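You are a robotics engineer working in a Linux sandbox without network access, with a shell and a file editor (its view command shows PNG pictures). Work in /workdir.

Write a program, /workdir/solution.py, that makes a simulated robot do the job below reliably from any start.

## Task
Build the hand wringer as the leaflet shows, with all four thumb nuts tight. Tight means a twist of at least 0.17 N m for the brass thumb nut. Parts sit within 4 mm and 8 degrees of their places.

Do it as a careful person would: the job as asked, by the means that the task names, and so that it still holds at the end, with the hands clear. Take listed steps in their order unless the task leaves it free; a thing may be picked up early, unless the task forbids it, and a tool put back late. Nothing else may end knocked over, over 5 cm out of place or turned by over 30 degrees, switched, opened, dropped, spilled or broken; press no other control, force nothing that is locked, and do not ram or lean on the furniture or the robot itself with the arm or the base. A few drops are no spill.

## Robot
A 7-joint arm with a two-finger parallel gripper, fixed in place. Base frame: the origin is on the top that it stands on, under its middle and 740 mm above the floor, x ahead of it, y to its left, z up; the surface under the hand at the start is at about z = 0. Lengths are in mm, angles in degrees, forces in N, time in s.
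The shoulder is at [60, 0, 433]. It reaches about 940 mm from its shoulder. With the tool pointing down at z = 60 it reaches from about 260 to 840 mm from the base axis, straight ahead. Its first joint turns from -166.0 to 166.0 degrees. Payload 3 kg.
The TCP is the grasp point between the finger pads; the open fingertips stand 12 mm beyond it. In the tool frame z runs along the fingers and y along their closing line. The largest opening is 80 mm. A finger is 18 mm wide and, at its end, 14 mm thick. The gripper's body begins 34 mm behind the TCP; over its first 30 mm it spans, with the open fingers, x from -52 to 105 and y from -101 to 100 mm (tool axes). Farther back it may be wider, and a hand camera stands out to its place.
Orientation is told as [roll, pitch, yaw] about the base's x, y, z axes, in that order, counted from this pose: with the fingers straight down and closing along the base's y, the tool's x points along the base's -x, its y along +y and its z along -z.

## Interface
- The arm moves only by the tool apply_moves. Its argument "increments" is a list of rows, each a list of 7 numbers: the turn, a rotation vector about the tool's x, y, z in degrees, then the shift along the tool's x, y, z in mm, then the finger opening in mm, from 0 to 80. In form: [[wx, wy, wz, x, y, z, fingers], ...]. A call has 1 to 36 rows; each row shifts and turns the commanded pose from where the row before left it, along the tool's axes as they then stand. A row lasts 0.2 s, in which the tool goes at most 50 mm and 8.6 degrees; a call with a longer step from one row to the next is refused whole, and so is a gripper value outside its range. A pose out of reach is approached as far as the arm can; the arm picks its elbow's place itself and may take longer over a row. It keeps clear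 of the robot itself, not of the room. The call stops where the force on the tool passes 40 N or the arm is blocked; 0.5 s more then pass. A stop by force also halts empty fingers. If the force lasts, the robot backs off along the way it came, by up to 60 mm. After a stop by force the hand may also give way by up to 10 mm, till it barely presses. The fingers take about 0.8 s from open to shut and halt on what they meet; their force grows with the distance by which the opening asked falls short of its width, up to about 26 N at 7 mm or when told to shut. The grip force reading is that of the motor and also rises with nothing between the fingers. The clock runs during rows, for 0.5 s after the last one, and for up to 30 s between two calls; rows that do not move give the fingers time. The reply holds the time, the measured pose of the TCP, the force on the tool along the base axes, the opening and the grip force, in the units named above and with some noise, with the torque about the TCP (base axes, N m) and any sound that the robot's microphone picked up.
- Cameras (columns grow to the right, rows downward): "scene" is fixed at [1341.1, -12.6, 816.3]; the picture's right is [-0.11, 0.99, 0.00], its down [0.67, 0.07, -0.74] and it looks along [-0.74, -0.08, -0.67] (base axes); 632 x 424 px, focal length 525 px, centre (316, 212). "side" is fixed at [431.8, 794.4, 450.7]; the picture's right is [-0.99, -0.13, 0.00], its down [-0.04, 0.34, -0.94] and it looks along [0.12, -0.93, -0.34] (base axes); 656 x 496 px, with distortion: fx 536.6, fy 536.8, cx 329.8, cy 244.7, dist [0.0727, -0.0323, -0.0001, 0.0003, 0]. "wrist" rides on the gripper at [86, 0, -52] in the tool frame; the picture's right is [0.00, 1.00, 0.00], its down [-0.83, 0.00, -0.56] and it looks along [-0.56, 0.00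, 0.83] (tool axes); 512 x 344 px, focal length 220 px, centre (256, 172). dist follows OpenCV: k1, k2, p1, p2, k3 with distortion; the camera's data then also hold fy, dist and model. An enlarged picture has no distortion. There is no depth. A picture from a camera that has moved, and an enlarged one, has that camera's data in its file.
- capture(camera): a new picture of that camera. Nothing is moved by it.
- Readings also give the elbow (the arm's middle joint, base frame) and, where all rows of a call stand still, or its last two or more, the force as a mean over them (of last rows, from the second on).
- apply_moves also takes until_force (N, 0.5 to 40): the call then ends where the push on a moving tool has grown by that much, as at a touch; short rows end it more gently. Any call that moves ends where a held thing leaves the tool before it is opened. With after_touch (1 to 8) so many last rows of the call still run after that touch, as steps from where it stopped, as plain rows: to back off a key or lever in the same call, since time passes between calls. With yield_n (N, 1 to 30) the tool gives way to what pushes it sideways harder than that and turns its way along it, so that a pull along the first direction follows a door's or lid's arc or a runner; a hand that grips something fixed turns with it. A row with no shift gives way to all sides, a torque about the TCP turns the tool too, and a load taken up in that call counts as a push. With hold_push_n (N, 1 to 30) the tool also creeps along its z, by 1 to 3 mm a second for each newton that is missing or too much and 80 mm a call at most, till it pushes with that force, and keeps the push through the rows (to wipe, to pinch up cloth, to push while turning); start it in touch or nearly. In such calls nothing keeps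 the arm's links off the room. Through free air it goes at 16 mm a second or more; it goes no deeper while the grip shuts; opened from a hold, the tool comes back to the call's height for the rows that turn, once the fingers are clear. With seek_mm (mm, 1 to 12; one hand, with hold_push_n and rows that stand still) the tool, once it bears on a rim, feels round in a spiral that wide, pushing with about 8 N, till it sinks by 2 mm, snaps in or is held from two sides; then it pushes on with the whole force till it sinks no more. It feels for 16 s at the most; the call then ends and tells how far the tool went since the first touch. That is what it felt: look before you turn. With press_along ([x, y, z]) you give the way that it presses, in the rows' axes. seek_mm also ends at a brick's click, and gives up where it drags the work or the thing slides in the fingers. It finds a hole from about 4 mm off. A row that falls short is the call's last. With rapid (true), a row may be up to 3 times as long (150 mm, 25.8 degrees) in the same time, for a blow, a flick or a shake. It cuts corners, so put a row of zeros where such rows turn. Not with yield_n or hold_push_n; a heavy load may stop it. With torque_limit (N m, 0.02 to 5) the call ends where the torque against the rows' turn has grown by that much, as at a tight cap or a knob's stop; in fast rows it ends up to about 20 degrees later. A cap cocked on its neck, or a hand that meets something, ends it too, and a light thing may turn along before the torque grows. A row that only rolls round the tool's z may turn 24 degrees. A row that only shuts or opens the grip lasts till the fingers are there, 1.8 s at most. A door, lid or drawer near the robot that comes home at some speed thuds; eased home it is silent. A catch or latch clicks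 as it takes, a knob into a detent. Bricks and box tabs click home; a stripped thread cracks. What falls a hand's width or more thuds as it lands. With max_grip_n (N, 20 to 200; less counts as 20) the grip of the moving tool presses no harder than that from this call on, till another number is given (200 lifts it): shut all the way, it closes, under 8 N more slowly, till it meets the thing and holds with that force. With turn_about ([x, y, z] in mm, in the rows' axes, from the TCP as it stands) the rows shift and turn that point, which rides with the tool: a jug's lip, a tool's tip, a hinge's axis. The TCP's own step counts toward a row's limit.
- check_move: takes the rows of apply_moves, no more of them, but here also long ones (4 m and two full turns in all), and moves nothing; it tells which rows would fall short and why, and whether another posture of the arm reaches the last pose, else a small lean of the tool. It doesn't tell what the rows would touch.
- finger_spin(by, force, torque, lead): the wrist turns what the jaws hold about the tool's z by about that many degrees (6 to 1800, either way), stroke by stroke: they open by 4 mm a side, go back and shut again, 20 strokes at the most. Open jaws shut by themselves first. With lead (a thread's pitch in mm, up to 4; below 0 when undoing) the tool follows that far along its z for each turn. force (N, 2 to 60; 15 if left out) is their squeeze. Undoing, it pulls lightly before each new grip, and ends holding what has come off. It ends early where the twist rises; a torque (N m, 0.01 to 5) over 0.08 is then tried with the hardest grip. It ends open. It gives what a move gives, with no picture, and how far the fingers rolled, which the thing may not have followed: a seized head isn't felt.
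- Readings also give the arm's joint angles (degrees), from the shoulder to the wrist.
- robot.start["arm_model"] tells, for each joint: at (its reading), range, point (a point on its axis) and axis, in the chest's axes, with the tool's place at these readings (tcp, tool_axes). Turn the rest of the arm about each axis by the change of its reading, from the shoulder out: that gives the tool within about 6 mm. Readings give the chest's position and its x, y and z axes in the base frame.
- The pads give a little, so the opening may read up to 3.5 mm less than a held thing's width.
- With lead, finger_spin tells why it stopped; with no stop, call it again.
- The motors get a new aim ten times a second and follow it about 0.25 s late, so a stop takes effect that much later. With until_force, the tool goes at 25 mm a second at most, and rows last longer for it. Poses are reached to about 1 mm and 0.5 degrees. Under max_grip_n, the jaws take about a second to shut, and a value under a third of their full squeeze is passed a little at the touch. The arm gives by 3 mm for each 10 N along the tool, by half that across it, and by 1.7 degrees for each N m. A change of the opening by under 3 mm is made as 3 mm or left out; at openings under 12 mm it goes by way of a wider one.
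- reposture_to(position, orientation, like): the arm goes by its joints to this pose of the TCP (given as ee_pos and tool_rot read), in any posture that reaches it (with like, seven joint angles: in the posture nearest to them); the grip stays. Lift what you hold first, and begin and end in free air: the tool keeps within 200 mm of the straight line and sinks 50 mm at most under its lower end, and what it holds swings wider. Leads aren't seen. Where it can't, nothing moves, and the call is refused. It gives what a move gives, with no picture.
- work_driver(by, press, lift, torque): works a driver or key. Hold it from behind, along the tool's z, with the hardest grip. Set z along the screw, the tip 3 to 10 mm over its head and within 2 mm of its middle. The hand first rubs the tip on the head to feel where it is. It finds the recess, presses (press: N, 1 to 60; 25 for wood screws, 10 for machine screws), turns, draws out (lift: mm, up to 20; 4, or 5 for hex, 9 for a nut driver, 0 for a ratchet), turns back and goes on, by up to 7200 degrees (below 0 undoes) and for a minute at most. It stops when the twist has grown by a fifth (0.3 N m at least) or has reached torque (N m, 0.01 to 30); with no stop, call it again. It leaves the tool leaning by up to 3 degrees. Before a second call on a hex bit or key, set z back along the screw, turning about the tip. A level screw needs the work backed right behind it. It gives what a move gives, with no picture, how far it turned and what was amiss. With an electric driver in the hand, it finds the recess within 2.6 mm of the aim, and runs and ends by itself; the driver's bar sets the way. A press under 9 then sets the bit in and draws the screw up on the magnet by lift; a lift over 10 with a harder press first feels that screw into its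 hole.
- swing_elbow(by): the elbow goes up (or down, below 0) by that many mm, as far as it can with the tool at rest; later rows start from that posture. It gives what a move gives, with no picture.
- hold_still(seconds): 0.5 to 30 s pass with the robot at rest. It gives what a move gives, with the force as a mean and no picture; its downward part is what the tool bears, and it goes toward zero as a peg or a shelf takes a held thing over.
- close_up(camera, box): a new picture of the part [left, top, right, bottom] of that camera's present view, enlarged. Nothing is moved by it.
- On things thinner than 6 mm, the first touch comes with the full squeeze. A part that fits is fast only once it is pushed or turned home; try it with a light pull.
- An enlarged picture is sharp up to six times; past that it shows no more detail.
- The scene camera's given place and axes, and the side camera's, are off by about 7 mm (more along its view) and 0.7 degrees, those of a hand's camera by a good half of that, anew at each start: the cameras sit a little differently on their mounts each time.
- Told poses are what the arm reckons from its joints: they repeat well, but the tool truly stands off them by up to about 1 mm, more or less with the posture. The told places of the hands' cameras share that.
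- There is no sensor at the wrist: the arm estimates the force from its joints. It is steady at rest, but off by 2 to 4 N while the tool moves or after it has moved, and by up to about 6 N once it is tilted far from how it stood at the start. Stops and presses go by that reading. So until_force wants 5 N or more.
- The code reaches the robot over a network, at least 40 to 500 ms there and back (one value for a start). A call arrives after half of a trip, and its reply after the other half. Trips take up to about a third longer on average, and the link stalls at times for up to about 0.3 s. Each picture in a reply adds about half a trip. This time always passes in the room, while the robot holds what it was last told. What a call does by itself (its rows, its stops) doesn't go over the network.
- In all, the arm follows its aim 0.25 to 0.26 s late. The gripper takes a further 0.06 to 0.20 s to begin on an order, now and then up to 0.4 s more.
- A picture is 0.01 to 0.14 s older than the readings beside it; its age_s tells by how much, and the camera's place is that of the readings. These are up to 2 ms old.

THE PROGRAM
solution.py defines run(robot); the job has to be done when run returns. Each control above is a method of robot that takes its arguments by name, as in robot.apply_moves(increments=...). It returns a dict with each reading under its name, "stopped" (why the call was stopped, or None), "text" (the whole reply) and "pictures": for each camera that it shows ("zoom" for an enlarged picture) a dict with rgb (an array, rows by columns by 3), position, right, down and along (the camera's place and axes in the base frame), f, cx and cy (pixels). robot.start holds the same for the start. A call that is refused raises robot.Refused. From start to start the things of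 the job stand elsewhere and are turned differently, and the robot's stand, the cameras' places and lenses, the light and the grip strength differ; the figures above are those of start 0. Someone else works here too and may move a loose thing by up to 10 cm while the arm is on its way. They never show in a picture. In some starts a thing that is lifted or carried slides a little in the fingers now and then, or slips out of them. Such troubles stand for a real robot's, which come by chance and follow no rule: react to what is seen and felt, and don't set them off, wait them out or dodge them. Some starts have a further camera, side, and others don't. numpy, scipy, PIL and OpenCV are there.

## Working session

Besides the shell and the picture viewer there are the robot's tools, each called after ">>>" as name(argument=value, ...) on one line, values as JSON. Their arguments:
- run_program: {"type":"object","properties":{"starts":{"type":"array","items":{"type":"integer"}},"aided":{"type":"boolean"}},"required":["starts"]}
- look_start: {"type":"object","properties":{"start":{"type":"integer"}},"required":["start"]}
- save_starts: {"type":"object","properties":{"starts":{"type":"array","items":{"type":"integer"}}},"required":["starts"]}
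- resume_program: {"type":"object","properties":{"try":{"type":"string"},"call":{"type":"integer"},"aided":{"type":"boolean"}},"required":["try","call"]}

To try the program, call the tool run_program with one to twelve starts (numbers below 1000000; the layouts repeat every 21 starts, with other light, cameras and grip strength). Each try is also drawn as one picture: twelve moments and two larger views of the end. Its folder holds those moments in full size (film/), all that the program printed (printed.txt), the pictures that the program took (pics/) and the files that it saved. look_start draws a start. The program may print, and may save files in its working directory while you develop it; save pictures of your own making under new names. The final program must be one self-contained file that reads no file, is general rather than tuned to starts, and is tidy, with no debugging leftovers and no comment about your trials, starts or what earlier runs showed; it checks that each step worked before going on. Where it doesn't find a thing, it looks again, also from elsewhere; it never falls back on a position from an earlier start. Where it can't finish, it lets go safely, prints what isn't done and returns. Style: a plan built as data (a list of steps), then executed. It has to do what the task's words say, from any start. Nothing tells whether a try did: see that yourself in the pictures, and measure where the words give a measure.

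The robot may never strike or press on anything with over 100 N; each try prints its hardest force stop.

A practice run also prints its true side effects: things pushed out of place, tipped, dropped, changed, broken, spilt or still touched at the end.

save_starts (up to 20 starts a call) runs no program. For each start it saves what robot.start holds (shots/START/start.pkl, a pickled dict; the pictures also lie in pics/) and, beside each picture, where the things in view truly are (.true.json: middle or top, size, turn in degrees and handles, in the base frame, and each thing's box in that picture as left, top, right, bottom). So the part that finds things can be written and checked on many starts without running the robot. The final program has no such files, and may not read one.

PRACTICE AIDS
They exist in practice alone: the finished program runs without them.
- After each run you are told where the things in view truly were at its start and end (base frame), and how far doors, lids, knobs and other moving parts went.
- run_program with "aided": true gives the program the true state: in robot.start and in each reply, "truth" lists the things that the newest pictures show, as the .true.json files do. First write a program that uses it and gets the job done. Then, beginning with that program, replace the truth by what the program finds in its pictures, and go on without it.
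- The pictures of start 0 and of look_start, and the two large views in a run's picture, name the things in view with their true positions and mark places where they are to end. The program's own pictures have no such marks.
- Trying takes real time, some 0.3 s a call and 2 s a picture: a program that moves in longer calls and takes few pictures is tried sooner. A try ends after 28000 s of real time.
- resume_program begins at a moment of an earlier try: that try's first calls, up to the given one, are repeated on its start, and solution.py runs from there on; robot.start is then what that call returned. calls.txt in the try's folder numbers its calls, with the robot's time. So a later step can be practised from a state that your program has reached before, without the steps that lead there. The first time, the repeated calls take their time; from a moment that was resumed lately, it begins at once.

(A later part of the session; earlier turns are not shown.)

```bash
cd /workdir; cat src/70_job.py
```

```text
# ---------------------------------------------------------------- doing the job

TRIES = 10
TIGHT = 0.185  # N m: the twist that a nut has to stand
LEAD, STROKE = 1.0, 255.0


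class Job:
    """load is what the jaws hold, bench the outline of the used part of the table, drawn how far the rack has come."""

    def __init__(self, robot):
        self.robot, self.arm = robot, Arm(robot)
        self.scene = Scene(self.arm, [Thing(STAND, np.eye(4))])
        self.eyes, self.planner = Eyes(robot, self.arm, self.scene), Planner(self.arm, self.scene)
        self.load, self.bench, self.drawn = None, None, 0.0
        self.built, self.trouble = {}, None

    # ------------------------------------------------------------ moving

    def check(self, stopped):
        """Raises a setback if the last move was stopped, or if the load has left the jaws."""
        if self.load and self.arm.width < self.load.grip.width - 6:
            thing, self.load = self.load.thing, None
            self.forget([thing], self.arm.tool)
            raise Setback(f"the {thing.kind.name} has slipped out of the jaws")
        if self.load:
            self.load.thing.place = self.arm.tool @ self.load.in_hand
        if stopped:
            raise Setback(f"the arm was stopped: {stopped}")

    def move(self, tool, mm=15.0):
        self.check(self.arm.slide(tool, mm))

    def feel(self, tool, mm=5.0, force=10.0):
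        """Moves slowly toward a pose till it touches something; tells how far it is left from the pose."""
        left = apart(self.arm.tool, tool)[0]
        while True:
            before, stopped = left, self.arm.slide(tool, mm, until_force=force)
            self.check(None)
            left = apart(self.arm.tool, tool)[0]
            if not stopped or left < 1.5 or left > before - 1.5:
                return left

    def travel(self, joints):
        arm = self.arm
        route = None if joints is None else self.scene.route(joints, arm.width, self.load)
        if route is None:
            raise Setback("there is no free way for the arm")
        up, down = route
        for posture in up:
            self.move(arm.forward(posture)[0])
        self.check(arm.swing(down[0]))
        for posture in down[1:]:
            self.move(arm.forward(posture)[0], 12)

    def face(self, points, distance, skip=(), unlike=(), pitch=20):
        """Brings the camera to where it sees the points, with the tool turned otherwise than in the poses unlike."""
        for farther in (0, 50, 100, 160):
            postures = [joints for joints in self.eyes.viewpoints(points, distance + farther, skip, self.load, pitch)
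                        if all(apart(self.arm.forward(joints)[0], tool)[1] > 70 for tool in unlike)]
            for joints in postures[:3]:
                if self.scene.route(joints, self.arm.width, self.load):
                    return self.travel(joints)
        raise Setback("the camera can't be brought there")

    # ------------------------------------------------------------ looking round

    def look_over(self):
        """Finds the frame and the leaflet, moving the arm out of the picture if need be."""
        arm, picture = self.arm, self.robot.start["pictures"]["scene"]
        for share in (1.0, 0.55, 0.8, None):
            frame, leaflet = overview(picture)
            if leaflet is not None:
                self.scene.things += [Thing(FRAME, frame), Thing(LEAFLET, leaflet)]
                return
            if share:
                self.move(shifted(arm.tool, (315 - arm.tool[2, 3]) * Z))
                target = (arm.tool if frame is None else frame)[:3, 3] * (share, share, 0)
                target *= max(1, 330 / np.linalg.norm(target))
                joints = arm.posture(pose(target + 315 * Z, arm.tool[:3, :3]))
                if joints is not None:
                    self.check(arm.swing(joints))
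                picture = self.robot.capture(camera="scene")["pictures"]["scene"]
        raise Setback("the frame and the leaflet are not to be seen")

    def find_frame(self, spread, turn):
        frame = self.scene.frame
        for distance in (380, 440, 330):
            self.face(carry(frame.place, FRAME.shape.corners), distance, [frame])
            view = self.eyes.picture()
            self.eyes.learn_table(view)
            score, place = self.eyes.locate(frame, spread, turn, view)
            if score > FOUND:
                self.scene.move_frame(place)
                return view
            spread, turn = 130, 45
        raise Setback("the frame is not to be seen")

    def orient(self):
        """Finds the frame, the leaflet and how the camera sits on the hand."""
        scene, eyes = self.scene, self.eyes
        scene.things[1:] = []
        self.look_over()
        leaflet, before = scene.all_of(LEAFLET)[0], scene.frame.place
        behind = (inverse(before) @ self.arm.tool)[1, 3] - 120
        if behind > 0:
            self.move(shifted(self.arm.tool, -behind * before[:3, 1]))
        views = [self.find_frame(45, 6)]
        leaflet.place = scene.frame.place @ inverse(before) @ leaflet.place
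        for side, count in ((1, 4), (-1, 2)):
            cheek, taken = carry(scene.frame.place, grid((0, 25, 0), 25) + (side * 112, 0, 130)), []
            with contextlib.suppress(Setback):
                for _ in range(count):
                    self.face(cheek, 150, [scene.frame], taken)
                    taken.append(self.arm.tool)
                    views.append(eyes.picture())
        if len(views) < 4 or eyes.calibrate(views) < FOUND:
            raise Setback("the views of the frame don't agree")
        self.face(carry(leaflet.place, grid((230, 20, 0), 20) - 20 * Y), 380)
        score, place = eyes.locate(leaflet, 25, 5, eyes.picture())
        if score > FOUND:
            leaflet.place = place

    def missing(self):
        """The kinds of which the plan needs more than are known."""
        wanted = collections.Counter(step.kind for step in PLAN)
        return [kind for kind, count in wanted.items() if len(self.scene.all_of(kind)) < count]

    def forget(self, things, place):
        """Strikes things off the scene, to be looked for from this place outward."""
        self.scene.things = [thing for thing in self.scene.things if thing not in things]
        self.trouble = place[:3, 3] * (1, 1, 0)

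    def examine(self, kind, point):
        """Looks at a point from up to three sides, and adds the thing to the scene if it lies there."""
        scene, tools, views, span = self.scene, [], [], 0.5 * kind.size + 22
        with contextlib.suppress(Setback):
            for _ in range(3):
                self.face(point + grid((span / 2, span / 2, 0), span / 4), 215 + 0.4 * kind.size, unlike=tools, pitch=0)
                tools.append(self.arm.tool)
                view = self.eyes.picture(point + grid((1, 1, 1), 1) * (span, span, 20))
                views.append(self.eyes.expect(Thing(kind, pose(point)), view))
        room = len(views) > 1 and carve(kind, views, point, scene)
        score, place = fit_tumbled(kind, views, *room, scene) if room else (0, None)
        if score > (SURE if kind.size > 100 else FOUND):
            crossed = [t for t in scene.things if t.kind is not RACK and kind.shape.gap(t.kind.shape, inverse(place) @ t.place, 0) < -3]
            if all(t.kind.grips and t.seat is None for t in crossed):
                self.forget(crossed, place)
                scene.add(Thing(kind, settled(kind, place)))

    def find_anew(self, thing):
        """Looks how a thing has come to lie."""
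        self.forget([thing], thing.place)
        self.examine(thing.kind, carry(thing.place, thing.kind.shape.middle))
        self.survey()

    def call_roll(self, view, unchecked):
        """Looks again at the unchecked parts in a view that lie near the place of trouble or don't show their colour."""
        for thing in [thing for thing in self.scene.strewn() if thing in unchecked]:
            core = carry(thing.place, thing.kind.shape.core)
            view.cover(self.eyes.bodies(thing))
            if view.shows(core).mean() < 0.8 or apart(thing.place, view.camera)[0] > 450:
                continue
            unchecked.remove(thing)
            if np.linalg.norm(core - self.trouble, axis=1).min() < 60 or view.at(view.likeness(thing.kind.colour), core).mean() < 0.5:
                score, thing.place = self.eyes.locate(thing, 10, 15)
                if score < SURE:
                    self.scene.things.remove(thing)
        view.cover(self.eyes.bodies())

    def retrieve(self, view, tried):
        """Examines the points of a view at which a lost thing may lie, but for those tried."""
        suspects = [(kind, point) for kind in self.missing() for point in self.eyes.suspects(view, kind)]
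        for kind, point in sorted(suspects, key=lambda suspect: np.linalg.norm(suspect[1] - self.trouble)):
            if kind in self.missing() and all(np.linalg.norm(point - other) > 18 for other in tried[kind]):
                tried[kind].append(point)
                self.examine(kind, point)
        return np.zeros((0, 3))

    def survey(self):
        """Looks over the bench, from the place of trouble outward, till all parts are known or it has been everywhere."""
        scene, eyes, first = self.scene, self.eyes, self.bench is None
        tried, unchecked = collections.defaultdict(list), scene.strewn()
        points = carry(scene.frame.place, grid((690, 300, 0), 30) + (0, -60, 8 if first else 18))
        points = points[(np.linalg.norm((points - self.arm.points[0])[:, :2], axis=1) < 900) & (points[:, 0] > 120)]
        x, y, _ = carry(inverse(scene.all_of(LEAFLET)[0].place), points).T
        points = points[(np.abs(x) > 220) | (y < -5)]
        points = points[in_sight(points, np.array([600, 0, 5000]), eyes.bodies()[1:]) if first else scene.distance(points) > 2]
        seed = scene.frame.place[:3, 3] if self.trouble is None else self.trouble
        weights, leads = np.exp(-np.linalg.norm(points - seed, axis=1) / 160), np.zeros(len(points), bool)
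        near = np.linalg.norm(points[:, None] - points, axis=2) < 110
        for look in range(16):
            if look and not self.missing():
                break
            patch = near[np.argmax(near @ (weights * np.where(leads, 100, 1)))]
            unseen = patch & (first | (weights > 0.1 * weights[patch].max()))
            weights[patch] *= 0.2
            leads[patch] = False
            try:
                self.face(points[unseen], 340)
            except Setback:
                weights[patch] *= 0.01
                continue
            view = eyes.picture()
            view.gauge(eyes.table, eyes.bodies()[1:])
            view.cover(eyes.bodies())
            self.trouble = seed
            if not first:
                self.call_roll(view, unchecked)
            doubts = eyes.spot(view, self.missing) if first else self.retrieve(view, tried)
            doubted = np.linalg.norm(points[:, None] - doubts[::5], axis=2).min(1, initial=99) < 45
            seen = view.inside(view.project(points), 20) & (np.linalg.norm(points - view.camera[:3, 3], axis=1) < 500)
            for shift in grid((12, 12, 0), 12)[::2]:
                seen &= view.shows(points + shift)
            weights[seen & ~doubted] *= 0.01
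            leads |= doubted
        self.trouble = None
        if first:
            corners = [carry(thing.place, thing.kind.shape.corners) for thing in scene.things[1:]]
            self.bench = ConvexHull(np.vstack([[np.zeros(3)], *corners])[:, :2]).equations

    # ------------------------------------------------------------ taking and laying down

    def go_over(self, thing, joints, opening):
        """Brings the hand over a thing and takes a close look at it; tells how far off it was, in mm and degrees."""
        if self.scene.clearance(self.arm.joints, opening) > 5:
            self.arm.jaws(opening)
        self.travel(joints)
        score, place = self.eyes.locate(thing, 8, 12)
        if score < FOUND:
            self.forget([thing], thing.place)
            raise Setback(f"the {thing.kind.name} is no longer where it lay")
        if not thing.kind.period and abs(place[2, 2]) > 0.99:
            place = pose(place[:3, 3], thing.place[:3, :3])
        off = apart(thing.place, place)
        self.scene.move(thing, place)
        return off

    def reach_for(self, take):
        """Brings the open jaws round a thing."""
        arm, thing = self.arm, take.thing
        distance, angle = self.go_over(thing, take.joints, take.opening)
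        if distance > 2.5 or angle > 3:
            take = self.planner.take(thing, take.grip)
            if take is None:
                raise Setback(f"the {thing.kind.name} has to be taken another way")
        tool = thing.place @ take.grip.tool
        if abs(take.opening - arm.opening) > 1:
            arm.jaws(take.opening)
        self.move(between(tool, tool @ standoff(thing.kind), 0.6), 10)
        if self.feel(tool) > 3:
            self.planner.failed.append(tool)
            self.trouble = tool[:3, 3]
            raise Setback(f"something is in the way of the jaws at the {thing.kind.name}")

    def grasp(self, take):
        arm, thing, grip = self.arm, take.thing, take.grip
        self.reach_for(take)
        arm.jaws(0)
        if not -5 < arm.width - grip.width < 2:
            self.planner.failed.append(arm.tool)
            self.trouble = arm.tool[:3, 3]
            arm.jaws(take.opening)
            raise Setback(f"the jaws have not closed on the {thing.kind.name}")
        in_hand = inverse(grip.tool)
        in_hand[[0, 2], 3] = (inverse(arm.tool) @ thing.place)[[0, 2], 3]
        self.load = Load(thing, in_hand, grip, thing.place)

    def lift(self):
        if self.feel(shifted(self.arm.tool, LIFT * Z), force=25) > 4:
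            raise Setback(f"the {self.load.thing.kind.name} is caught")

    def let_go(self, place):
        self.load.thing.place, width, self.load = place, self.load.grip.width, None
        self.arm.jaws(width + 5)

    def withdraw(self, kind):
        """Draws the open jaws back from a thing on the table."""
        self.feel(self.arm.tool @ pose((0, 0, -20)), force=15)
        self.move(self.arm.tool @ standoff(kind) @ pose((0, 0, 20)))

    def lay_down(self, place):
        """Lays the load at a place; if it has slid so that the hand has no room there, as if it had not slid."""
        thing, grip = self.load.thing, self.load.grip
        tool = place @ inverse(self.load.in_hand)
        if not self.planner.follow([shifted(tool, LIFT * Z), tool], grip.width + 5, [thing]):
            tool = place @ grip.tool
        if max(np.array(apart(self.arm.tool, tool)) - (LIFT, 0)) > 5:
            joints = self.arm.posture(tool)
            self.travel(None if joints is None else self.arm.solve(shifted(tool, LIFT * Z), joints))
        self.feel(shifted(tool, -2 * Z), 3, 7)
        self.let_go(place)
        self.withdraw(thing.kind)

    def lay_aside(self, thing):
        take = self.planner.any_take(thing)
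        place = take and self.planner.spot(take, self.bench)
        if place is None:
            return False
        self.grasp(take)
        self.lift()
        self.lay_down(place)
        if take.grip.face:
            self.find_anew(thing)
        return True

    def nudge(self, thing):
        """Slides a hemmed-in thing to where it can be taken; tells whether there is a way to."""
        nudge = self.planner.nudge(thing)
        if nudge is None:
            return False
        if self.go_over(thing, nudge.joints, 0)[0] < 3:
            self.arm.jaws(0)
            self.feel(shifted(nudge.tool, 6 * Z))
            self.feel(shifted(nudge.tool, -2 * Z), 2, 6)
            self.arm.drag(nudge.shift)
            thing.place = shifted(thing.place, nudge.shift)
            self.feel(shifted(self.arm.tool, 6 * Z), force=15)
            self.withdraw(thing.kind)
            self.find_anew(thing)
        return True

    def haul(self, take, distance):
        """Draws the rack along by its top roller."""
        self.grasp(take)
        start, origin, way = self.arm.tool, self.load.origin, self.scene.riders()[0].place[:3, 1]
        self.feel(shifted(start, distance * way), force=18)
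        gone = (self.arm.tool - start)[:3, 3] @ way
        self.let_go(origin)
        self.scene.move(take.thing, shifted(origin, gone * way))
        self.drawn += gone
        self.withdraw(TOP_ROLLER)

    def make_room(self, step):
        """Moves things till the step's part can be taken, and returns how to take it."""
        planner = self.planner
        for turn in range(12):
            if turn < 6 and (thing := planner.astray()) and self.lay_aside(thing):
                continue
            if step.kind in ROLLERS and (haul := planner.haul(step, self.drawn)) and haul[1]:
                self.haul(*haul)
                continue
            if take := planner.ways(step):
                return take
            thing = planner.in_the_way(step, self.drawn)
            if not (thing and self.lay_aside(thing)) and not any(self.nudge(t) for t in self.scene.strewn() if t.kind is step.kind):
                break
        for thing in self.scene.loose(step.kind):
            self.forget([thing], thing.place)
        raise Setback(f"the arm can't get at the {step.kind.name}")

    # ------------------------------------------------------------ building in

    def sight_frame(self, step, spread):
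        """Measures the frame round the step's seat."""
        score, frame = self.eyes.frame_near(step.seat[0], 45 + step.kind.size / 2, spread)
        if score < FOUND:
            self.find_frame(130, 45)
            raise Setback("the frame is no longer where it stood")
        self.scene.move_frame(frame)

    def sight_load(self, spread):
        """Measures how the held part sits in the jaws."""
        load = self.load
        score, in_hand = self.eyes.in_hand(load, spread)
        if score < LIKELY:
            raise Setback(f"the {load.thing.kind.name} doesn't sit in the jaws as it should")
        load.in_hand, load.thing.place = in_hand, self.arm.tool @ in_hand

    def build_in(self, step):
        arm, load = self.arm, self.load
        put = min(self.planner.puts(step, load.grip, [load.thing]), default=None,
                  key=lambda put: put.cost + 0.03 * abs(put.joints[6] - arm.joints[6]))
        if put is None:
            raise Setback(f"the {step.kind.name} can't be built in with this grip")

        def tool_at(height):
            return self.planner.over_seat(step, put.turn, height) @ unrolled(step.kind, load.grip) @ inverse(load.in_hand)

        def short():
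            return (arm.tool - tool_at(step.release))[2, 3]

        def sight_load(spread):
            self.sight_load(spread)
            joints = arm.solve(tool_at(step.release), put.joints)
            if joints is None or self.planner.beside(without=[load.thing]).scene.clearance(joints, load.grip.width) < -0.5:
                load.tries = 0
                raise Setback(f"the {step.kind.name} has slid in the jaws")

        self.travel(put.joints)
        if step.aside:
            self.move(shifted(arm.tool, step.aside * self.scene.frame.place[:3, 1]))
        sight_load(6)
        self.sight_frame(step, 6)
        self.move(tool_at(clear_height(step.kind) - 3), 10)
        if self.feel(tool_at(step.entry + 7)) > 3:
            raise Setback(f"the {step.kind.name} has met something over its seat")
        sight_load(2)
        if step.kind is not BOARD:
            self.sight_frame(step, 2)
        self.move(tool_at(step.entry + 3), 6)
        if self.feel(tool_at(max(step.entry - 6, step.release)), 1, 12) < 1.5:
            self.feel(tool_at(step.release), 4, 12)
        if short() > step.slack / 2:
            arm.seek()
            self.feel(shifted(arm.tool, -max(0, short()) * Z), 4, 12)
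        if short() > step.slack:
            raise Setback(f"the {step.kind.name} doesn't go into its seat")
        self.built[step], load.thing.seat = load.thing, flat(*step.seat, put.turn)
        self.let_go(self.scene.frame.place @ load.thing.seat)
        self.rise()

    def inspect(self, step, thing, play=3.5):
        """Whether a part sits in its seat to within play mm, as seen from up to three sides."""
        tools = []
        for _ in range(3):
            self.face(carry(thing.place, thing.kind.shape.skin[::7]), 60 + max(90, thing.kind.size), [thing], tools)
            tools.append(self.arm.tool)
            self.sight_frame(step, 3)
            score, distance, angle = self.eyes.seated(thing)
            if score > FOUND and distance < play and angle < 7:
                return True
        return False

    def has_fallen_in(self, step):
        """Whether a part that was lost near its seat lies in it."""
        thing = Thing(step.kind, self.scene.frame.place @ flat(*step.seat), flat(*step.seat))
        if step.kind in self.missing() and self.trouble is not None and np.linalg.norm((self.trouble - thing.place[:3, 3])[:2]) < 60:
            self.scene.things.append(thing)
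            try:
                if self.inspect(step, thing):
                    self.built[step] = thing
            finally:
                if step not in self.built:
                    self.scene.things.remove(thing)
        return step in self.built

    def fit(self, step):
        """Builds in the step's part, and makes sure that it sits in its place."""
        if step not in self.built and not self.load:
            if self.has_fallen_in(step):
                return
            if step.kind in self.missing() or self.trouble is not None:
                self.survey()
            self.grasp(self.make_room(step))
            self.lift()
            self.load.tries = 1
        if self.load:
            self.build_in(step)
        thing = self.built[step]
        if not self.inspect(step, thing):
            self.forget([self.built.pop(step)], thing.place)
            raise Setback(f"the {step.kind.name} doesn't sit in its seat")

    def tighten(self, step):
        """Runs a nut down its thread till the pads slip on it, and tries its twist."""
        arm, nut, grip = self.arm, self.built[step], NUT.grips[0]
        put = min(self.planner.puts(step, grip, [nut]), default=None, key=lambda put: put.cost + 0.1 * abs(put.joints[6] - arm.mid_roll))
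        if put is None:
            raise Setback("the jaws can't get at the nut")
        opening = grip.width + 10
        arm.jaws(opening)
        self.travel(put.joints)
        self.sight_frame(step, 6)
        if self.feel(self.planner.over_seat(step, put.turn, step.seat[2] - step.thread / 2) @ grip.tool, 3) > 2:
            raise Setback("something is in the way of the jaws at the nut")
        self.check(arm.roll((arm.mid_roll - STROKE / 2 - put.joints[6], opening)))
        start, needed, tight = arm.aim, int((360 * step.thread / LEAD + 120) / STROKE), False
        for stroke in range(needed + 4):
            self.check(arm.roll((STROKE, 0), (-STROKE, opening)))
            if stroke >= needed:
                tight = arm.resists(TIGHT)
                self.check(arm.roll((yaw_of(inverse(arm.aim) @ start), opening)))
                if tight:
                    break
        self.check(arm.roll((STROKE / 2, opening)))
        nut.seat[2, 3] = step.seat[2] - step.thread
        self.scene.move_frame(self.scene.frame.place)
        self.rise()
        if not tight or not self.inspect(step, nut, 2.5):
            raise Setback("the nut is not yet tight")

    # ------------------------------------------------------------ setbacks

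    def rise(self):
        """Lifts the hand straight up, gently at first."""
        self.feel(shifted(self.arm.tool, 25 * Z), force=15)
        self.move(shifted(self.arm.tool, max(0, 200 - self.arm.tool[2, 3]) * Z))

    def recover(self):
        """Brings the hand clear after a setback; a load that has no tries left is laid back, to be taken anew."""
        if self.arm.tool[2, 3] < 250:
            self.feel(shifted(self.arm.tool, 25 * Z), force=15)
        if self.load and self.load.tries:
            self.load.tries -= 1
        elif self.load:
            self.planner.failed.append(self.load.origin @ self.load.grip.tool)
            self.lay_down(self.load.origin)

    def persist(self, action, *arguments):
        """Does something, beginning anew after each setback; tells whether it got done."""
        for attempt in range(TRIES):
            try:
                if attempt:
                    self.recover()
                action(*arguments)
                return True
            except Setback as setback:
                print(f"Setback: {setback}.")
        return False

    def finish(self):
        """Lays down what the jaws still hold, and takes the hand clear."""
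        if self.load:
            self.lay_down(self.load.origin)
        self.move(shifted(self.arm.tool, max(0, 280 - self.arm.tool[2, 3]) * Z))


def run(robot):
    job, todo = Job(robot), list(PLAN)
    if job.persist(job.orient):
        while todo and job.persist(job.fit, todo[0]) and (not todo[0].thread or job.persist(job.tighten, todo[0])):
            todo.pop(0)
    job.persist(job.finish)
    print("Not done: " + "; ".join(map(str, todo)) if todo else "The wringer is built.")
```

```bash
cd /workdir; cat src/60_plan.py
```

```text
# ---------------------------------------------------------------- the plan, and how to take and to put a part

class Step(NamedTuple):
    """A part and its seat on the frame.

    It first meets the frame at the height entry and is let go at the height release, or up to slack higher,
    leaning outward by lean. A part that would hide the frame is first held aside by so much. A nut is then turned
    down its thread, which is so many mm long.
    """
    kind: Kind
    seat: tuple
    entry: float
    release: float
    slack: float
    lean: float = 0.0
    aside: float = 0.0
    thread: float = 0.0

    def __str__(self):
        return f"{self.kind.name} at {self.seat[:2]}"


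PLAN = [
    Step(TRAY, (0, 0, 10), 14, 10.5, 4.5, aside=-75),
    *(Step(LOWER_BLOCK, (a * 112, 0, 20), 125, 90, 28) for a in SIDES),
    Step(CRANK_ROLLER, (0, 0, 46), 139, 46, 14),
    Step(TOP_ROLLER, (0, 0, 82), 139, 82, 14),
    *(Step(UPPER_BLOCK, (a * 112, 0, 94), 125, 95.5, 12) for a in SIDES),
    *(Step(BUFFER, (a * 112, 0, 108), 125, 108, 6) for a in SIDES),
    *(Step(YOKE, (a * 112, 0, 125.2), 150, 125.2, 12) for a in SIDES),
    *(Step(NUT, (a * 112, b * 25, 141.2), 150, 141.5, 6, thread=6) for b in SIDES for a in SIDES),
    *(Step(BOARD, (0, b * 54, 48), 58, 53, 3.2, -b * 13, -b * 85) for b in SIDES[::-1]),
]
LIFT = 30.0
RACK_PLAY = 38.0  # how far from its place the rack may be left


class Take(NamedTuple):
    """How a thing is taken: the grip, the opening of the jaws and the posture above it."""
    cost: float
    thing: Thing
    grip: Grip
    opening: float
    joints: np.ndarray


class Put(NamedTuple):
    """How a part is built in: its turn on the frame and the posture above the frame."""
    cost: float
    turn: float
    joints: np.ndarray


class Nudge(NamedTuple):
    """How a thing is slid under the shut finger tips: the tool's pose on it, the shift and the posture above it."""
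    tool: np.ndarray
    shift: np.ndarray
    joints: np.ndarray


def standoff(kind):
    """The shift of the tool from a grip back to where the camera sees the whole part."""
    return pose((0, 0, -120 if kind.size > 100 else -65))


def clear_height(kind):
    """The height at which a part passes over the studs."""
    return STUD_TOP + 15 - kind.shape.corners[0, 2]


def unrolled(kind, grip):
    """The turn with which a part goes in: the top roller may go in at any roll, so the hand stands upright."""
    return grip.upright @ inverse(grip.tool) if kind is TOP_ROLLER else np.eye(4)


@contextlib.contextmanager
def supposing(things, motion):
    """Moves things in thought, for the time of a with block."""
    places = [thing.place for thing in things]
    for thing in things:
        thing.place = motion @ thing.place
    try:
        yield
    finally:
        for thing, place in zip(things, places):
            thing.place = place


class Planner:
    """Chooses grips and postures that the arm reaches without touching anything; failed lists grips' poses that did not do."""

    def __init__(self, arm, scene):
        self.arm, self.scene = arm, scene
        self.failed = []

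    def beside(self, more=(), without=()):
        """A planner for the scene with some things added and some left out."""
        return Planner(self.arm, Scene(self.arm, [t for t in self.scene.things if t not in without] + list(more)))

    def over_seat(self, step, turn, height):
        """The place of a part on its way into its seat."""
        x, y, _ = step.seat
        return self.scene.frame.place @ twist((x, y, height, step.lean, 0, 0)) @ flat(0, 0, 0, turn)

    def follow(self, tools, opening, skip):
        """The cost of going through these poses and the posture at the last one, or None."""
        if any(self.scene.gap(hand_shape(round(opening)), tool, skip) < 1.2 for tool in tools[1:]):
            return None
        cost, joints = 0.0, None
        for tool in tools:
            joints = self.arm.posture(tool) if joints is None else self.arm.solve(tool, joints)
            if joints is None or self.scene.elbow_room(joints) < 8:
                return None
            play = np.minimum(joints - self.arm.low, self.arm.high - joints)
            if play[6] < 4:
                return None
            cost += np.maximum(0, 12 - play).sum()
        return cost, joints

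    def toll(self, tool):
        """What a pose of the tool costs for being like those that have failed."""
        return sum(20 * (abs(tool[:3, 1] @ other[:3, 1]) > 0.9) + 25 * (sum(apart(tool, other)) < 6)
                   for other in self.failed if apart(tool, other)[0] < 30)

    def take(self, thing, grip):
        tool = thing.place @ grip.tool
        for play in (12, 8, 5):
            opening = min(80.0, grip.width + play)
            hand = hand_shape(round(opening))
            if carry(tool, hand.hull)[:, 2].min() > 1.5 and (gap := self.scene.gap(hand, tool, [thing], table=False)) > 2:
                above = tool @ standoff(thing.kind)
                way = self.follow([tool, shifted(tool, LIFT * Z), between(tool, above, 0.5), above], opening, [thing])
                cost = grip.cost + 3 * max(0, 8 - gap) + 2 * (12 - play) + self.toll(tool)
                return way and Take(cost + way[0], thing, grip, opening, way[1])
        return None

    def best_take(self, thing, grips):
        best = None
        for grip in sorted(grips, key=lambda grip: grip.cost):
            take = self.take(thing, grip) if best is None or grip.cost < best.cost else None
            if take and (best is None or take.cost < best.cost):
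                best = take
        return best

    def any_take(self, thing):
        """The best way to take a thing that is only to be laid elsewhere, or None."""
        kind = thing.kind
        return self.best_take(thing, kind.grips) or self.best_take(thing, HAULS if kind in ROLLERS else holds(kind))

    def puts(self, step, grip, skip):
        """The ways to build in a part that is held with this grip."""
        opening = grip.width + 5
        for turn in np.arange(0, 360, step.kind.period or 15):
            tools = [self.over_seat(step, turn, height) @ unrolled(step.kind, grip) @ grip.tool
                     for height in (step.release, step.entry + 5, clear_height(step.kind))]
            gap = self.scene.gap(hand_shape(round(opening)), tools[0], skip)
            way = gap > 0.7 and self.follow(tools, opening, skip)
            if way:
                yield Put(way[0] + 3 * max(0, 5 - gap), turn, way[1])

    def ways(self, step):
        """The best way to take a loose part that also lets the arm build it in, or None."""
        things, best, known = self.scene.loose(step.kind), None, {}
        for grip, thing in sorted(itertools.product(step.kind.grips, things), key=lambda pair: pair[0].cost):
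            if best and grip.cost >= best.cost:
                break
            take = self.take(thing, grip)
            if take is None:
                continue
            like = grip if step.kind.period else next(g for g in step.kind.grips if g.pitch == grip.pitch)
            if like not in known:
                known[like] = list(self.puts(step, like, [thing]))
            for put in known[like]:
                turning = abs(take.joints[6] - self.arm.joints[6]) + abs(take.joints[6] - put.joints[6])
                cost = take.cost + put.cost + 0.03 * turning
                if best is None or cost < best.cost:
                    best = take._replace(cost=cost)
        return best

    def haul(self, step, drawn):
        """How to draw the rack on so that the arm gets at the step's roller: a take (None if it stays) and a distance.

        The rack has been drawn toward the robot by drawn so far. Returns None if no distance will do.
        """
        riders = self.scene.riders()
        if not {step.kind, TOP_ROLLER} <= {rider.kind for rider in riders}:
            return None
        top, options = riders[1], []
        for distances in (np.arange(0, 125 - drawn, 5), np.arange(-5, -RACK_PLAY - drawn - 1, -5)):
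            for distance in distances:
                with supposing(riders, pose(distance * riders[0].place[:3, 1])):
                    if distance and min(self.scene.gap(t.kind.shape, t.place, riders, table=False) for t in riders) < 5:
                        break
                    far = abs(drawn + distance) > RACK_PLAY - (4 if distance else 0)
                    toll = (30 if distance else 0) + abs(distance) / 2 + (30 if far else 0)
                    if (far and step.kind is TOP_ROLLER) or any(cost < toll for cost, _ in options):
                        continue
                    take = self.ways(step)
                    if take:
                        options.append((take.cost + toll, distance))
        for share, (_, distance) in itertools.product((1, 0.5), sorted(options)):
            if not distance:
                return None, 0
            for grip in sorted(HAULS, key=lambda grip: grip.cost):
                takes = []
                for part in (0, 1, 0.33, 0.67):
                    with supposing(riders, pose(part * share * distance * riders[0].place[:3, 1])):
                        takes.append(self.take(top, grip) if all(takes) else None)
                if all(takes):
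                    return takes[0]._replace(opening=min(take.opening for take in takes)), share * distance
        return None

    def in_the_way(self, step, drawn):
        """A thing that has to be laid elsewhere before the step can be done, or None."""
        scene, others, riders = self.scene, self.scene.strewn(), self.scene.riders()
        if any(rider.kind is step.kind for rider in riders):
            haul = self.beside(without=others).haul(step, drawn)
            with supposing(riders, pose((haul[1] if haul else 0) * riders[0].place[:3, 1])):
                return next((t for t in others if Scene(self.arm, riders).gap(t.kind.shape, t.place, table=False) < 6), None)
        parts = scene.loose(step.kind)
        for part in parts:
            if self.any_take(part):
                return part
        for part in parts:
            for other in sorted(others, key=lambda t: scene.gap(part.kind.shape, part.place, set(scene.things) - {t}, False))[:5]:
                if other is not part and self.any_take(other) and self.beside(without=[other]).any_take(part):
                    return other
        return None

    def nudge(self, thing):
        """How to slide a hemmed-in thing along the table to where it can be taken, or None."""
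        shape, scene, tools, options = thing.kind.shape, self.scene, [], []
        skin = carry(thing.place, shape.skin)
        top = skin[skin[:, 2] > skin[:, 2].max() - 0.5]
        middle = top.mean(0)
        end = top[np.linalg.norm(top - middle, axis=1).argmax()] - middle
        for share, pitch, roll, yaw in itertools.product((0, 0.4, -0.4, 0.8, -0.8), (0, 20, -20, 40), (0, 15, -15), ROUND):
            axes = spin(yaw * Z) @ DOWN @ spin((roll, pitch, 0))
            tips = grid((1, 1, 0), 1) * (9, 14, 0) @ axes.T + 12 * axes[:, 2]
            tool = pose(middle + share * end - tips[tips[:, 2] < tips[:, 2].min() + 0.5].mean(0), axes)
            if len(tools) < 60 and (gap := scene.gap(hand_shape(0), tool, [thing])) > 2.5:
                tools += [(abs(pitch) + 2 * abs(roll) + 40 * abs(share) + 3 * max(0, 8 - gap), tool)]
        room = min(3, scene.gap(shape, thing.place, [thing], table=False) - 0.5)
        for bearing in range(0, 360, 20):
            able = [tool for _, tool in sorted(tools, key=lambda pair: pair[0])]
            for distance in range(10, 101, 10):
                shift = distance * spin(bearing * Z) @ X
                able = [tool for tool in able if scene.gap(hand_shape(0), shifted(tool, shift), [thing]) > 2.5]
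                if not able or scene.gap(shape, shifted(thing.place, shift), [thing], table=False) < room:
                    break
                if distance % 20 == 0:
                    options.append((distance, shift, able))
        for choice in (thing.kind.grips, holds(thing.kind)):
            for distance, shift, able in sorted(options, key=lambda option: option[0]):
                with supposing([thing], pose(0.7 * shift)):
                    take = next(filter(None, (self.take(thing, grip) for grip in choice)), None)
                with supposing([thing], pose(shift)):
                    take = take and self.take(thing, take.grip)
                for tool in able if take else ():
                    way = self.follow([shifted(tool, shift), tool, *(tool @ pose(-back * Z) for back in (20, 40, 65))], 0, [thing])
                    if way:
                        return Nudge(tool, shift, way[1])
        return None

    def later(self, kind):
        """A planner for the scene with the frame built up as far as it is when the last part of this kind is taken."""
        last = max(k for k, step in enumerate(PLAN) if step.kind is kind)
        return self.beside(Thing(step.kind, self.over_seat(step, 0, step.seat[2])) for step in PLAN[:last])

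    def astray(self):
        """A part that lies tipped or will be hemmed in by the time that it is needed, and can be taken now; or None."""
        loose = self.scene.strewn() + self.scene.riders()[1:]
        for part in self.scene.strewn():
            later = self.later(part.kind).beside(without=loose)
            if not any(later.take(part, grip) for grip in part.kind.grips) and self.any_take(part):
                return part
        return None

    def spot(self, take, bench):
        """A free place within the bench's outline to lay the thing, where it is easy to take again, or None."""
        thing, grip, frame, riders = take.thing, take.grip, self.scene.frame.place, self.scene.riders()
        kind, later = thing.kind, self.later(thing.kind)
        if self.scene.loose(CRANK_ROLLER) and kind not in (TRAY, LOWER_BLOCK):
            later = later.beside(Thing(t.kind, shifted(t.place, distance * riders[0].place[:3, 1]))
                                 for t in riders for distance in (35, 70))
        next_grips = [other for other in holds(kind) if other.face == grip.face] if grip.left else kind.grips
        least = min(other.cost for other in next_grips)
        next_grips = sorted((other for other in next_grips if other.cost < least + 12),
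                            key=lambda other: -abs(other.tool[:3, 1] @ grip.tool[:3, 1]))[:6]
        lay, rest = laying(kind.shape, grip), lying(kind.shape, FACES[grip.face * bool(grip.left)])
        points = carry(frame, grid((450, 300, 0), 15)) * (1, 1, 0)
        points = points[np.abs(np.linalg.norm(points - self.arm.points[0] * (1, 1, 0), axis=1) - 480) < 220]
        points = points[np.argsort(np.linalg.norm(points - thing.place[:3, 3], axis=1))][3:]
        yaws = (0, 180, 90, 270, 45, 135, 225, 315)
        places = [(flat(x, y, 0, yaw_of(frame) + yaw), None) for x, y, _ in points for yaw in yaws]
        if kind is TRAY:
            places[:0] = [(board.place @ flat(0, 0, 10, yaw), board) for yaw in yaws for board in self.scene.loose(BOARD)]
        for room, (place, under) in itertools.product((24, 14), places):
            corners = carry(place @ lay, kind.shape.corners)[:, :2]
            if not under and ((corners @ bench[:, :2].T + bench[:, 2]).max() > 0
                              or later.scene.gap(kind.shape, place @ lay, [thing], table=False) < room):
                continue
            if under and later.scene.gap(kind.shape, place, [thing, *self.scene.loose(BOARD)], table=False) < 10:
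                continue
            with supposing([thing], place @ lay @ inverse(thing.place)):
                down = self.take(thing, grip)
            with supposing([thing], place @ rest @ inverse(thing.place)):
                again = filter(None, (later.take(thing, other) for other in next_grips))
                if down and down.cost < grip.cost + 55 - room and any(other.cost < least + 48 - room for other in again):
                    return place @ lay
        return None
```

```bash
cd /workdir; cat src/20_parts.py
```

```text
# ---------------------------------------------------------------- the parts, the hand and the furniture

SIDES = (-1, 1)
STUD_TOP = 150.0
ROLLER_PITCH = 72.0


def frame_shape():
    s = Shape(2.0)
    s.box((-132, 132), (-75, 75), (0, 8))
    s.box((-130, 130), (-73, 73), (8, 10))
    s.rectangle(-131.7, 131.7, -74.7, 74.7, 8.6)
    for a in SIDES:
        s.box((a * 105, a * 119), (-12.4, 12.4), (10, 20), top=True)
        s.line((a * 105, -34, 10), (a * 105, 34, 10))
        s.box((-40, 40), (a * 28.5, a * 32.5), (10, 14))
        s.box((a * 92.5, a * 96.5), (-15, 15), (10, 14))
        for b in SIDES:
            s.box((a * 105, a * 119), (b * 12.4, b * 34), (10, 122), top=True, uprights=True)
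            s.box((a * 106.7, a * 117.3), (b * 14.1, b * 32.3), (121, 125.2), top=True)
            s.rod((a * 112, b * 25, 125.2), 2, 22.8, 3.0)
            s.rod((a * 112, b * 25, 147), 2, 3, 2.0, outline=False)
            s.circle((a * 112, b * 25, STUD_TOP), 2.0)
            s.rod((a * 70, b * 54, 10), 2, 38, 8.1)
            s.circle((a * 70, b * 54, 48), 8.1)
            s.rod((a * 70, b * 54, 48), 2, 7, 3.5)
            s.rod((a * 70, b * 54, 54), 2, 3, 2.6, outline=False)
            s.circle((a * 70, b * 54, 57), 2.6)
    return s


def tray_shape():
    s = Shape(2.0)
    s.box((-90, 90), (-26, 26), (0, 3))
    for a in SIDES:
        s.box((a * 89, a * 92), (-26, 26), (1.5, 13))
        s.box((-90, 90), (a * 25, a * 28), (1.5, 13))
        for x, y, z in ((91.7, 27.7, 13.3), (89.2, 25.2, 13.6), (91.7, 27.7, 1.0)):
            s.line((a * x, -21, z), (a * x, 21, z))
            s.line((-85, a * y, z), (85, a * y, z))
    return s


def block_shape(upper):
    s = Shape(1.0)
    s.bar((-7.45, 7.45), (-12, 12), (0, 14), 0.45, 0.7)
    for a in SIDES:
        s.bar((a * 7.45, a * 11.4), (-17, 17), (3, 14) if upper else (0, 11), 0.45, 0.7)
    if upper:
        s.rod((0, 0, 14), 2, 6.5, 2.95)
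        s.circle((0, 0, 22), 2.25)
    return s


def roller_shape(crank):
    s = Shape(2.0)
    s.rod((-96, 0, 0), 0, 192, 18)
    for a in SIDES:
        s.circle((a * 96, 0, 0), 18, axis=0)
        for start, end, radius in ((97, 104, 14), (104, 118.5, 12)):
            s.rod((a * start, 0, 0), 0, a * (end - start), radius)
            s.circle((a * end, 0, 0), radius, axis=0)
    if crank:
        s.rod((119, 0, 0), 0, 21, 5)
        s.rod((142, 0, 0), 0, 4, 36)
        s.rod((148, 0, -26), 0, 28, 7, outline=False)
        for x, radius in ((140, 34), (142, 36), (146, 36)):
            s.circle((x, 0, 0), radius, axis=0)
    return s


def ring_shape(radius, height, chamfer, hole, hub=0):
    s = Shape(1.0)
    s.rod((0, 0, hub + chamfer), 2, height - hub - 2 * chamfer, radius)
    s.rod((0, 0, hub), 2, height - hub, radius - chamfer, outline=False)
    s.rod((0, 0, 0), 2, height, 6.5, outline=False)
    for r, z in ((radius, hub + chamfer), (radius, height - chamfer), (radius - chamfer, hub), (radius - chamfer, height),
                 (hole, 0), (hole, height), *[(6.5, 0)] * bool(hub)):
        s.circle((0, 0, z), r)
    return s


def plate_shape(x, y, holes, radius):
    s = Shape(1.5)
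    s.box((-x, x), (-y, y), (0.3, 9.9), top=True, uprights=True)
    s.rectangle(-x, x, -y, y, 0.3)
    for a in SIDES:
        s.circle((*(a * np.array(holes)), 10), radius)
    return s


def rack_shape():
    s = Shape()
    s.box((-64, 64), (-8, 8), (0, 12))
    for a in SIDES:
        s.box((a * 64, a * 76), (-62, 62), (0, 22))
        for y in (-62, -17, 10, 55):
            s.box((a * 64, a * 76), (y, y + 7), (22, 35))
    return s


def leaflet_shape():
    """A leaning sheet on a prop; y runs back from its lower edge."""
    s = Shape(5.0)
    corners = [(-210, 0, 2), (210, 0, 2), (210, 151, 263), (-210, 151, 263)]
    for k in range(4):
        s.line(corners[k - 1], corners[k])
    for y in range(0, 150, 10):
        s.box((-210, 210), (y + 10, y + 22), (1.74 * y, 1.74 * y + 17))
    s.box((-210, 210), (163, 165), (0, 260))
    return s


def stand_shape():
    """The robot's own foot and column."""
    s = Shape()
    s.box((-190, 149), (-130, 216), (66, 101))
    s.box((-100, 132), (-95, 95), (101, 125))
    for x, z, length, radius in ((0, 0, 12, 122), (0, 12, 54, 110), (60, 101, 140, 84), (60, 241, 260, 70)):
        s.rod((x, 0, z), 2, length, radius, outline=False)
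    return s


def shoulder_shape():
    """The room in which the robot's shoulder turns."""
    s = Shape()
    s.rod((60, 0, 365), 2, 160, 125, outline=False)
    return s


@functools.cache
def hand_shape(opening, whole=True):
    """The gripper in the tool's frame: its fingers alone, or whole with the camera and the wrist."""
    s = Shape()
    for a in SIDES:
        for inner, outer, z0, z1 in ((0, 14, -6, 12), (8, 18, -10, -5), (10, 21, -14, -10), (12, 24, -18, -14),
                                     (14, 26.5, -34, -18)):
            s.box((-9, 9), (a * (opening / 2 + inner), a * (opening / 2 + outer)), (z0, z1))
    if whole:
        for xs, half, zs in (((-19, 19), 101, (-48, -34)), ((-25, 25), 103, (-140, -48)), ((-32, 32), 35, (-100, -62)),
                             ((-53, -31), 17, (-93, -42)), ((24, 80), 8, (-106, -68)),
                             ((74, 106), 16, (-64, -43)), ((78, 118), 16, (-90, -58))):
            s.box(xs, (-half, half), zs)
        s.rod((0, 0, -100), 2, -180, 50, outline=False)
    return s


@dataclass(eq=False)
class Grip:
    """The tool's pose in a part's frame, and the same without its roll about the part's x.

    The part is taken as it lies on one of FACES, and laid down turned as lay tells, with so many quarter turns left.
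    """
    tool: np.ndarray
    upright: np.ndarray
    width: float
    pitch: float
    cost: float
    face: int = 0
    lay: tuple = (0, 0, 0)
    left: int = 0


def grips(width, yaws, tips, pitches=(0, 15, -15, 30, 40, 47, 52), shifts=(0,), rolls=(0,), cost=0.0):
    """Ways to hold a part, the first of each choice being the best.

    The finger tips stand at the height tips; pitch raises the camera's side, and shift moves the
    jaws toward that side.
    """
    found = []
    for yaw, pitch, shift, roll in itertools.product(yaws, pitches, shifts, rolls):
        height = tips + 12 * np.cos(np.radians(pitch)) + 9 * abs(np.sin(np.radians(pitch)))
        tool = flat(0, 0, 0, yaw) @ pose((-shift, 0, height), DOWN @ spin(pitch * Y))
        found.append(Grip(twist((0, 0, 0, roll, 0, 0)) @ tool, tool, width, pitch,
                          cost + abs(pitch - pitches[0]) + abs(shift - shifts[0]) + 2 * abs(roll)))
    return found


@dataclass(eq=False)
class Kind:
    """A part looks the same after a turn by period about its z and by flip about its x (0 if round); it lies at the height rest."""
    name: str
    shape: Shape
    colour: tuple = ()
    period: float = 180
    grips: tuple = ()
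    flip: float = 360
    rest: float = 0.0

    @property
    def size(self):
        return np.ptp(self.shape.corners, axis=0).max()


# Colours beside the table's: the ranges of log(red / green), log(green / blue) and log(green).
GREEN = ((-3, -0.15), (0.02, 1), (-3, 0.3))
BLUE = ((-3, -0.2), (-2, -0.12), (-2, 0.5))
RED = ((0.55, 3), (-0.4, 0.4), (-3, 0.5))
BRASS = ((-0.1, 0.55), (0.42, 3), (-2, 2))
BLACK = ((-0.13, 0.13), (-0.15, 0.2), (-4, -0.55))
WOOD = ((0.01, 0.25), (0.13, 0.42), (-0.1, 1))
PALE = ((-0.09, 0.1), (-0.1, 0.26), (0.18, 2))

ALONG, ACROSS, ROUND = (0, 180), (90, -90), range(0, 360, 15)
LEANS = (0, 6, -6, 11, -11)

FRAME = Kind("frame", frame_shape(), GREEN)
RACK = Kind("rack", rack_shape())
LEAFLET = Kind("leaflet", leaflet_shape(), PALE, 360)
STAND = Kind("stand", stand_shape())
TRAY = Kind("drip tray", tray_shape(), PALE, 180, grips(56, ALONG, 4.5, (20, 30, 10, 42), (0, 10, 27, -15, -28, -45, -65)))
LOWER_BLOCK = Kind("lower block", block_shape(False), BRASS, 180,
                   grips(22.8, ACROSS, 2.5) + grips(34, ALONG, 2.5, cost=20))
UPPER_BLOCK = Kind("upper block", block_shape(True), BLACK, 180,
                   grips(22.8, ACROSS, 6.5) + grips(34, ALONG, 4.5, cost=20))
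CRANK_ROLLER = Kind("crank roller", roller_shape(True), PALE, 360,
                    grips(36, (180,), -10, (25, 12, 35), (18, 3, 33), LEANS)
                    + grips(36, (0,), -10, (25, 12, 35), (-18, -3, -33), LEANS)
                    + grips(36, (0,), -7, (6, 0), (-28, -38), (11, -11, 13, -13, 15, -15), cost=50), 0, 40)
TOP_ROLLER = Kind("top roller", roller_shape(False), BLUE, 180, grips(36, ALONG, -10, (25, 12, 35), (13, 26, -8, -22), LEANS), 0, 40)
BUFFER = Kind("rubber buffer", ring_shape(9.48, 16, 1.2, 4.46), RED, 0, grips(19, ROUND, 3.5), 180)
YOKE = Kind("yoke", plate_shape(8.85, 35.9, (0, 25), 3.7), GREEN, 180,
            grips(18, ACROSS, 2.5) + grips(18, ACROSS, 2.5, shifts=(24, -24), cost=60) + grips(72, ALONG, 2.5, cost=60), 180)
NUT = Kind("thumb nut", ring_shape(11.8, 14, 0.8, 3.45, hub=4), BRASS, 0, grips(23.5, ROUND, 3.5))
BOARD = Kind("feed board", plate_shape(94.8, 18.85, (70, 0), 4.1), WOOD, 180,
             grips(38, ALONG, 3.5, (0, 15), (0, 15, -15, 35, -35)), 180)
ROLLERS = (CRANK_ROLLER, TOP_ROLLER)
HAULS = grips(36, ALONG, -10, (0, 20, -15, 35), (0, 25, -25, 48, -48, 89, -89), (0, 7, -7, 14, -14))  # on the top roller, to draw the rack


FACES = ((0, 0, 0), (180, 0, 0), (90, 0, 0), (-90, 0, 0), (0, 90, 0), (0, -90, 0))
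PAD = np.array(list(itertools.product(range(-8, 9, 2), (0,), range(-6, 12, 2))))


def lying(shape, turn):
    """The place of a shape that lies on the table over the origin, turned by this rotation vector."""
    place = pose(turn=spin(turn)) @ pose(-shape.middle)
    return shifted(place, -carry(place, shape.hull)[:, 2].min() * Z)


def laying(shape, grip):
    """The place over the origin at which a shape is let go: as low as it and the hand can come."""
    place = lying(shape, grip.lay)
    return shifted(place, max(0, 2 - carry(place @ grip.tool, hand_shape(round(grip.width + 12)).hull)[:, 2].min()) * Z)


@functools.cache
def holds(kind):
    """Ways to hold a part on whichever face it lies, to lay it elsewhere; the best first.

    Where that brings it nearer to upright, the hand swings from one end of its pitch to the other,
    and the part falls the rest of a quarter turn; an upturned tray is swung end over end.
    """
    def turns_left(turn):
        return round(1 - (abs(turn[2, 2]) if kind.flip == 180 else turn[2, 2]))

    shape, found = kind.shape, []
    for face, turn in enumerate(FACES[:3] if not kind.period else FACES):
        place = lying(shape, turn)
        for yaw in ROUND if not kind.period and face < 2 else ALONG + ACROSS:
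            length, width, height = np.ptp(carry(flat(0, 0, 0, -yaw) @ place, shape.hull), axis=0)
            shifts = (0, 4, 8, -4, *(a * shift for shift in range(14, int(length / 2) - 2, 12) for a in SIDES))
            for tips in {max(2.5, height - 20), max(2.5, height - 8)} if width < 73 else ():
                for grip in grips(width, (yaw,), tips, (0, 15, -15, -29, 30, 40, 46, 51), shifts):
                    end_over = (kind, face) == (TRAY, 1) and grip.pitch < 0 and grip.tool[:2, 3] @ grip.tool[:2, 0] > 50
                    hinge, grip.tool = grip.tool[:3, 1], inverse(place) @ grip.tool
                    touch = min((shape.distance(carry(grip.tool, PAD + a * (width / 2 - 0.6) * Y)) < 0).sum() for a in SIDES)
                    swing = 121 * end_over if kind.size > 100 else (-29 if grip.pitch > 0 else 51) - grip.pitch
                    lean, tipped = 90 - abs(swing), spin(swing * hinge) @ spin(turn)
                    grip.face, grip.lay, grip.left = face, turn, turns_left(place)
                    if turns_left(tipped) < grip.left and lean < (12 if turns_left(tipped) else 24):
                        grip.lay, grip.left, grip.cost = spin_of(tipped), turns_left(tipped), grip.cost - abs(grip.pitch) + lean
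                    drop = carry(laying(shape, grip), shape.hull)[:, 2].min()
                    grip.cost += 35 + 150 * grip.left + 3 * drop + max(0, 20 - touch) + width / 4
                    if touch >= 5:
                        found.append(grip)
    return sorted(found, key=lambda grip: grip.cost)


@dataclass(eq=False)
class Thing:
    """A thing at its place; seat is its place on the frame, once it is built in."""
    kind: Kind
    place: np.ndarray
    seat: np.ndarray = None

    @property
    def racked(self):
        return self.kind in ROLLERS and abs(self.place[2, 3] - self.kind.rest) < 1 and self.place[2, 2] > 0.9999


@dataclass
class Load:
    """A thing in the jaws, its pose in the tool's frame, where it lay, and through how many setbacks it is still held."""
    thing: Thing
    in_hand: np.ndarray
    grip: Grip = None
    origin: np.ndarray = None
    tries: int = 0


class Setback(Exception):
    """A step went otherwise than planned."""
```

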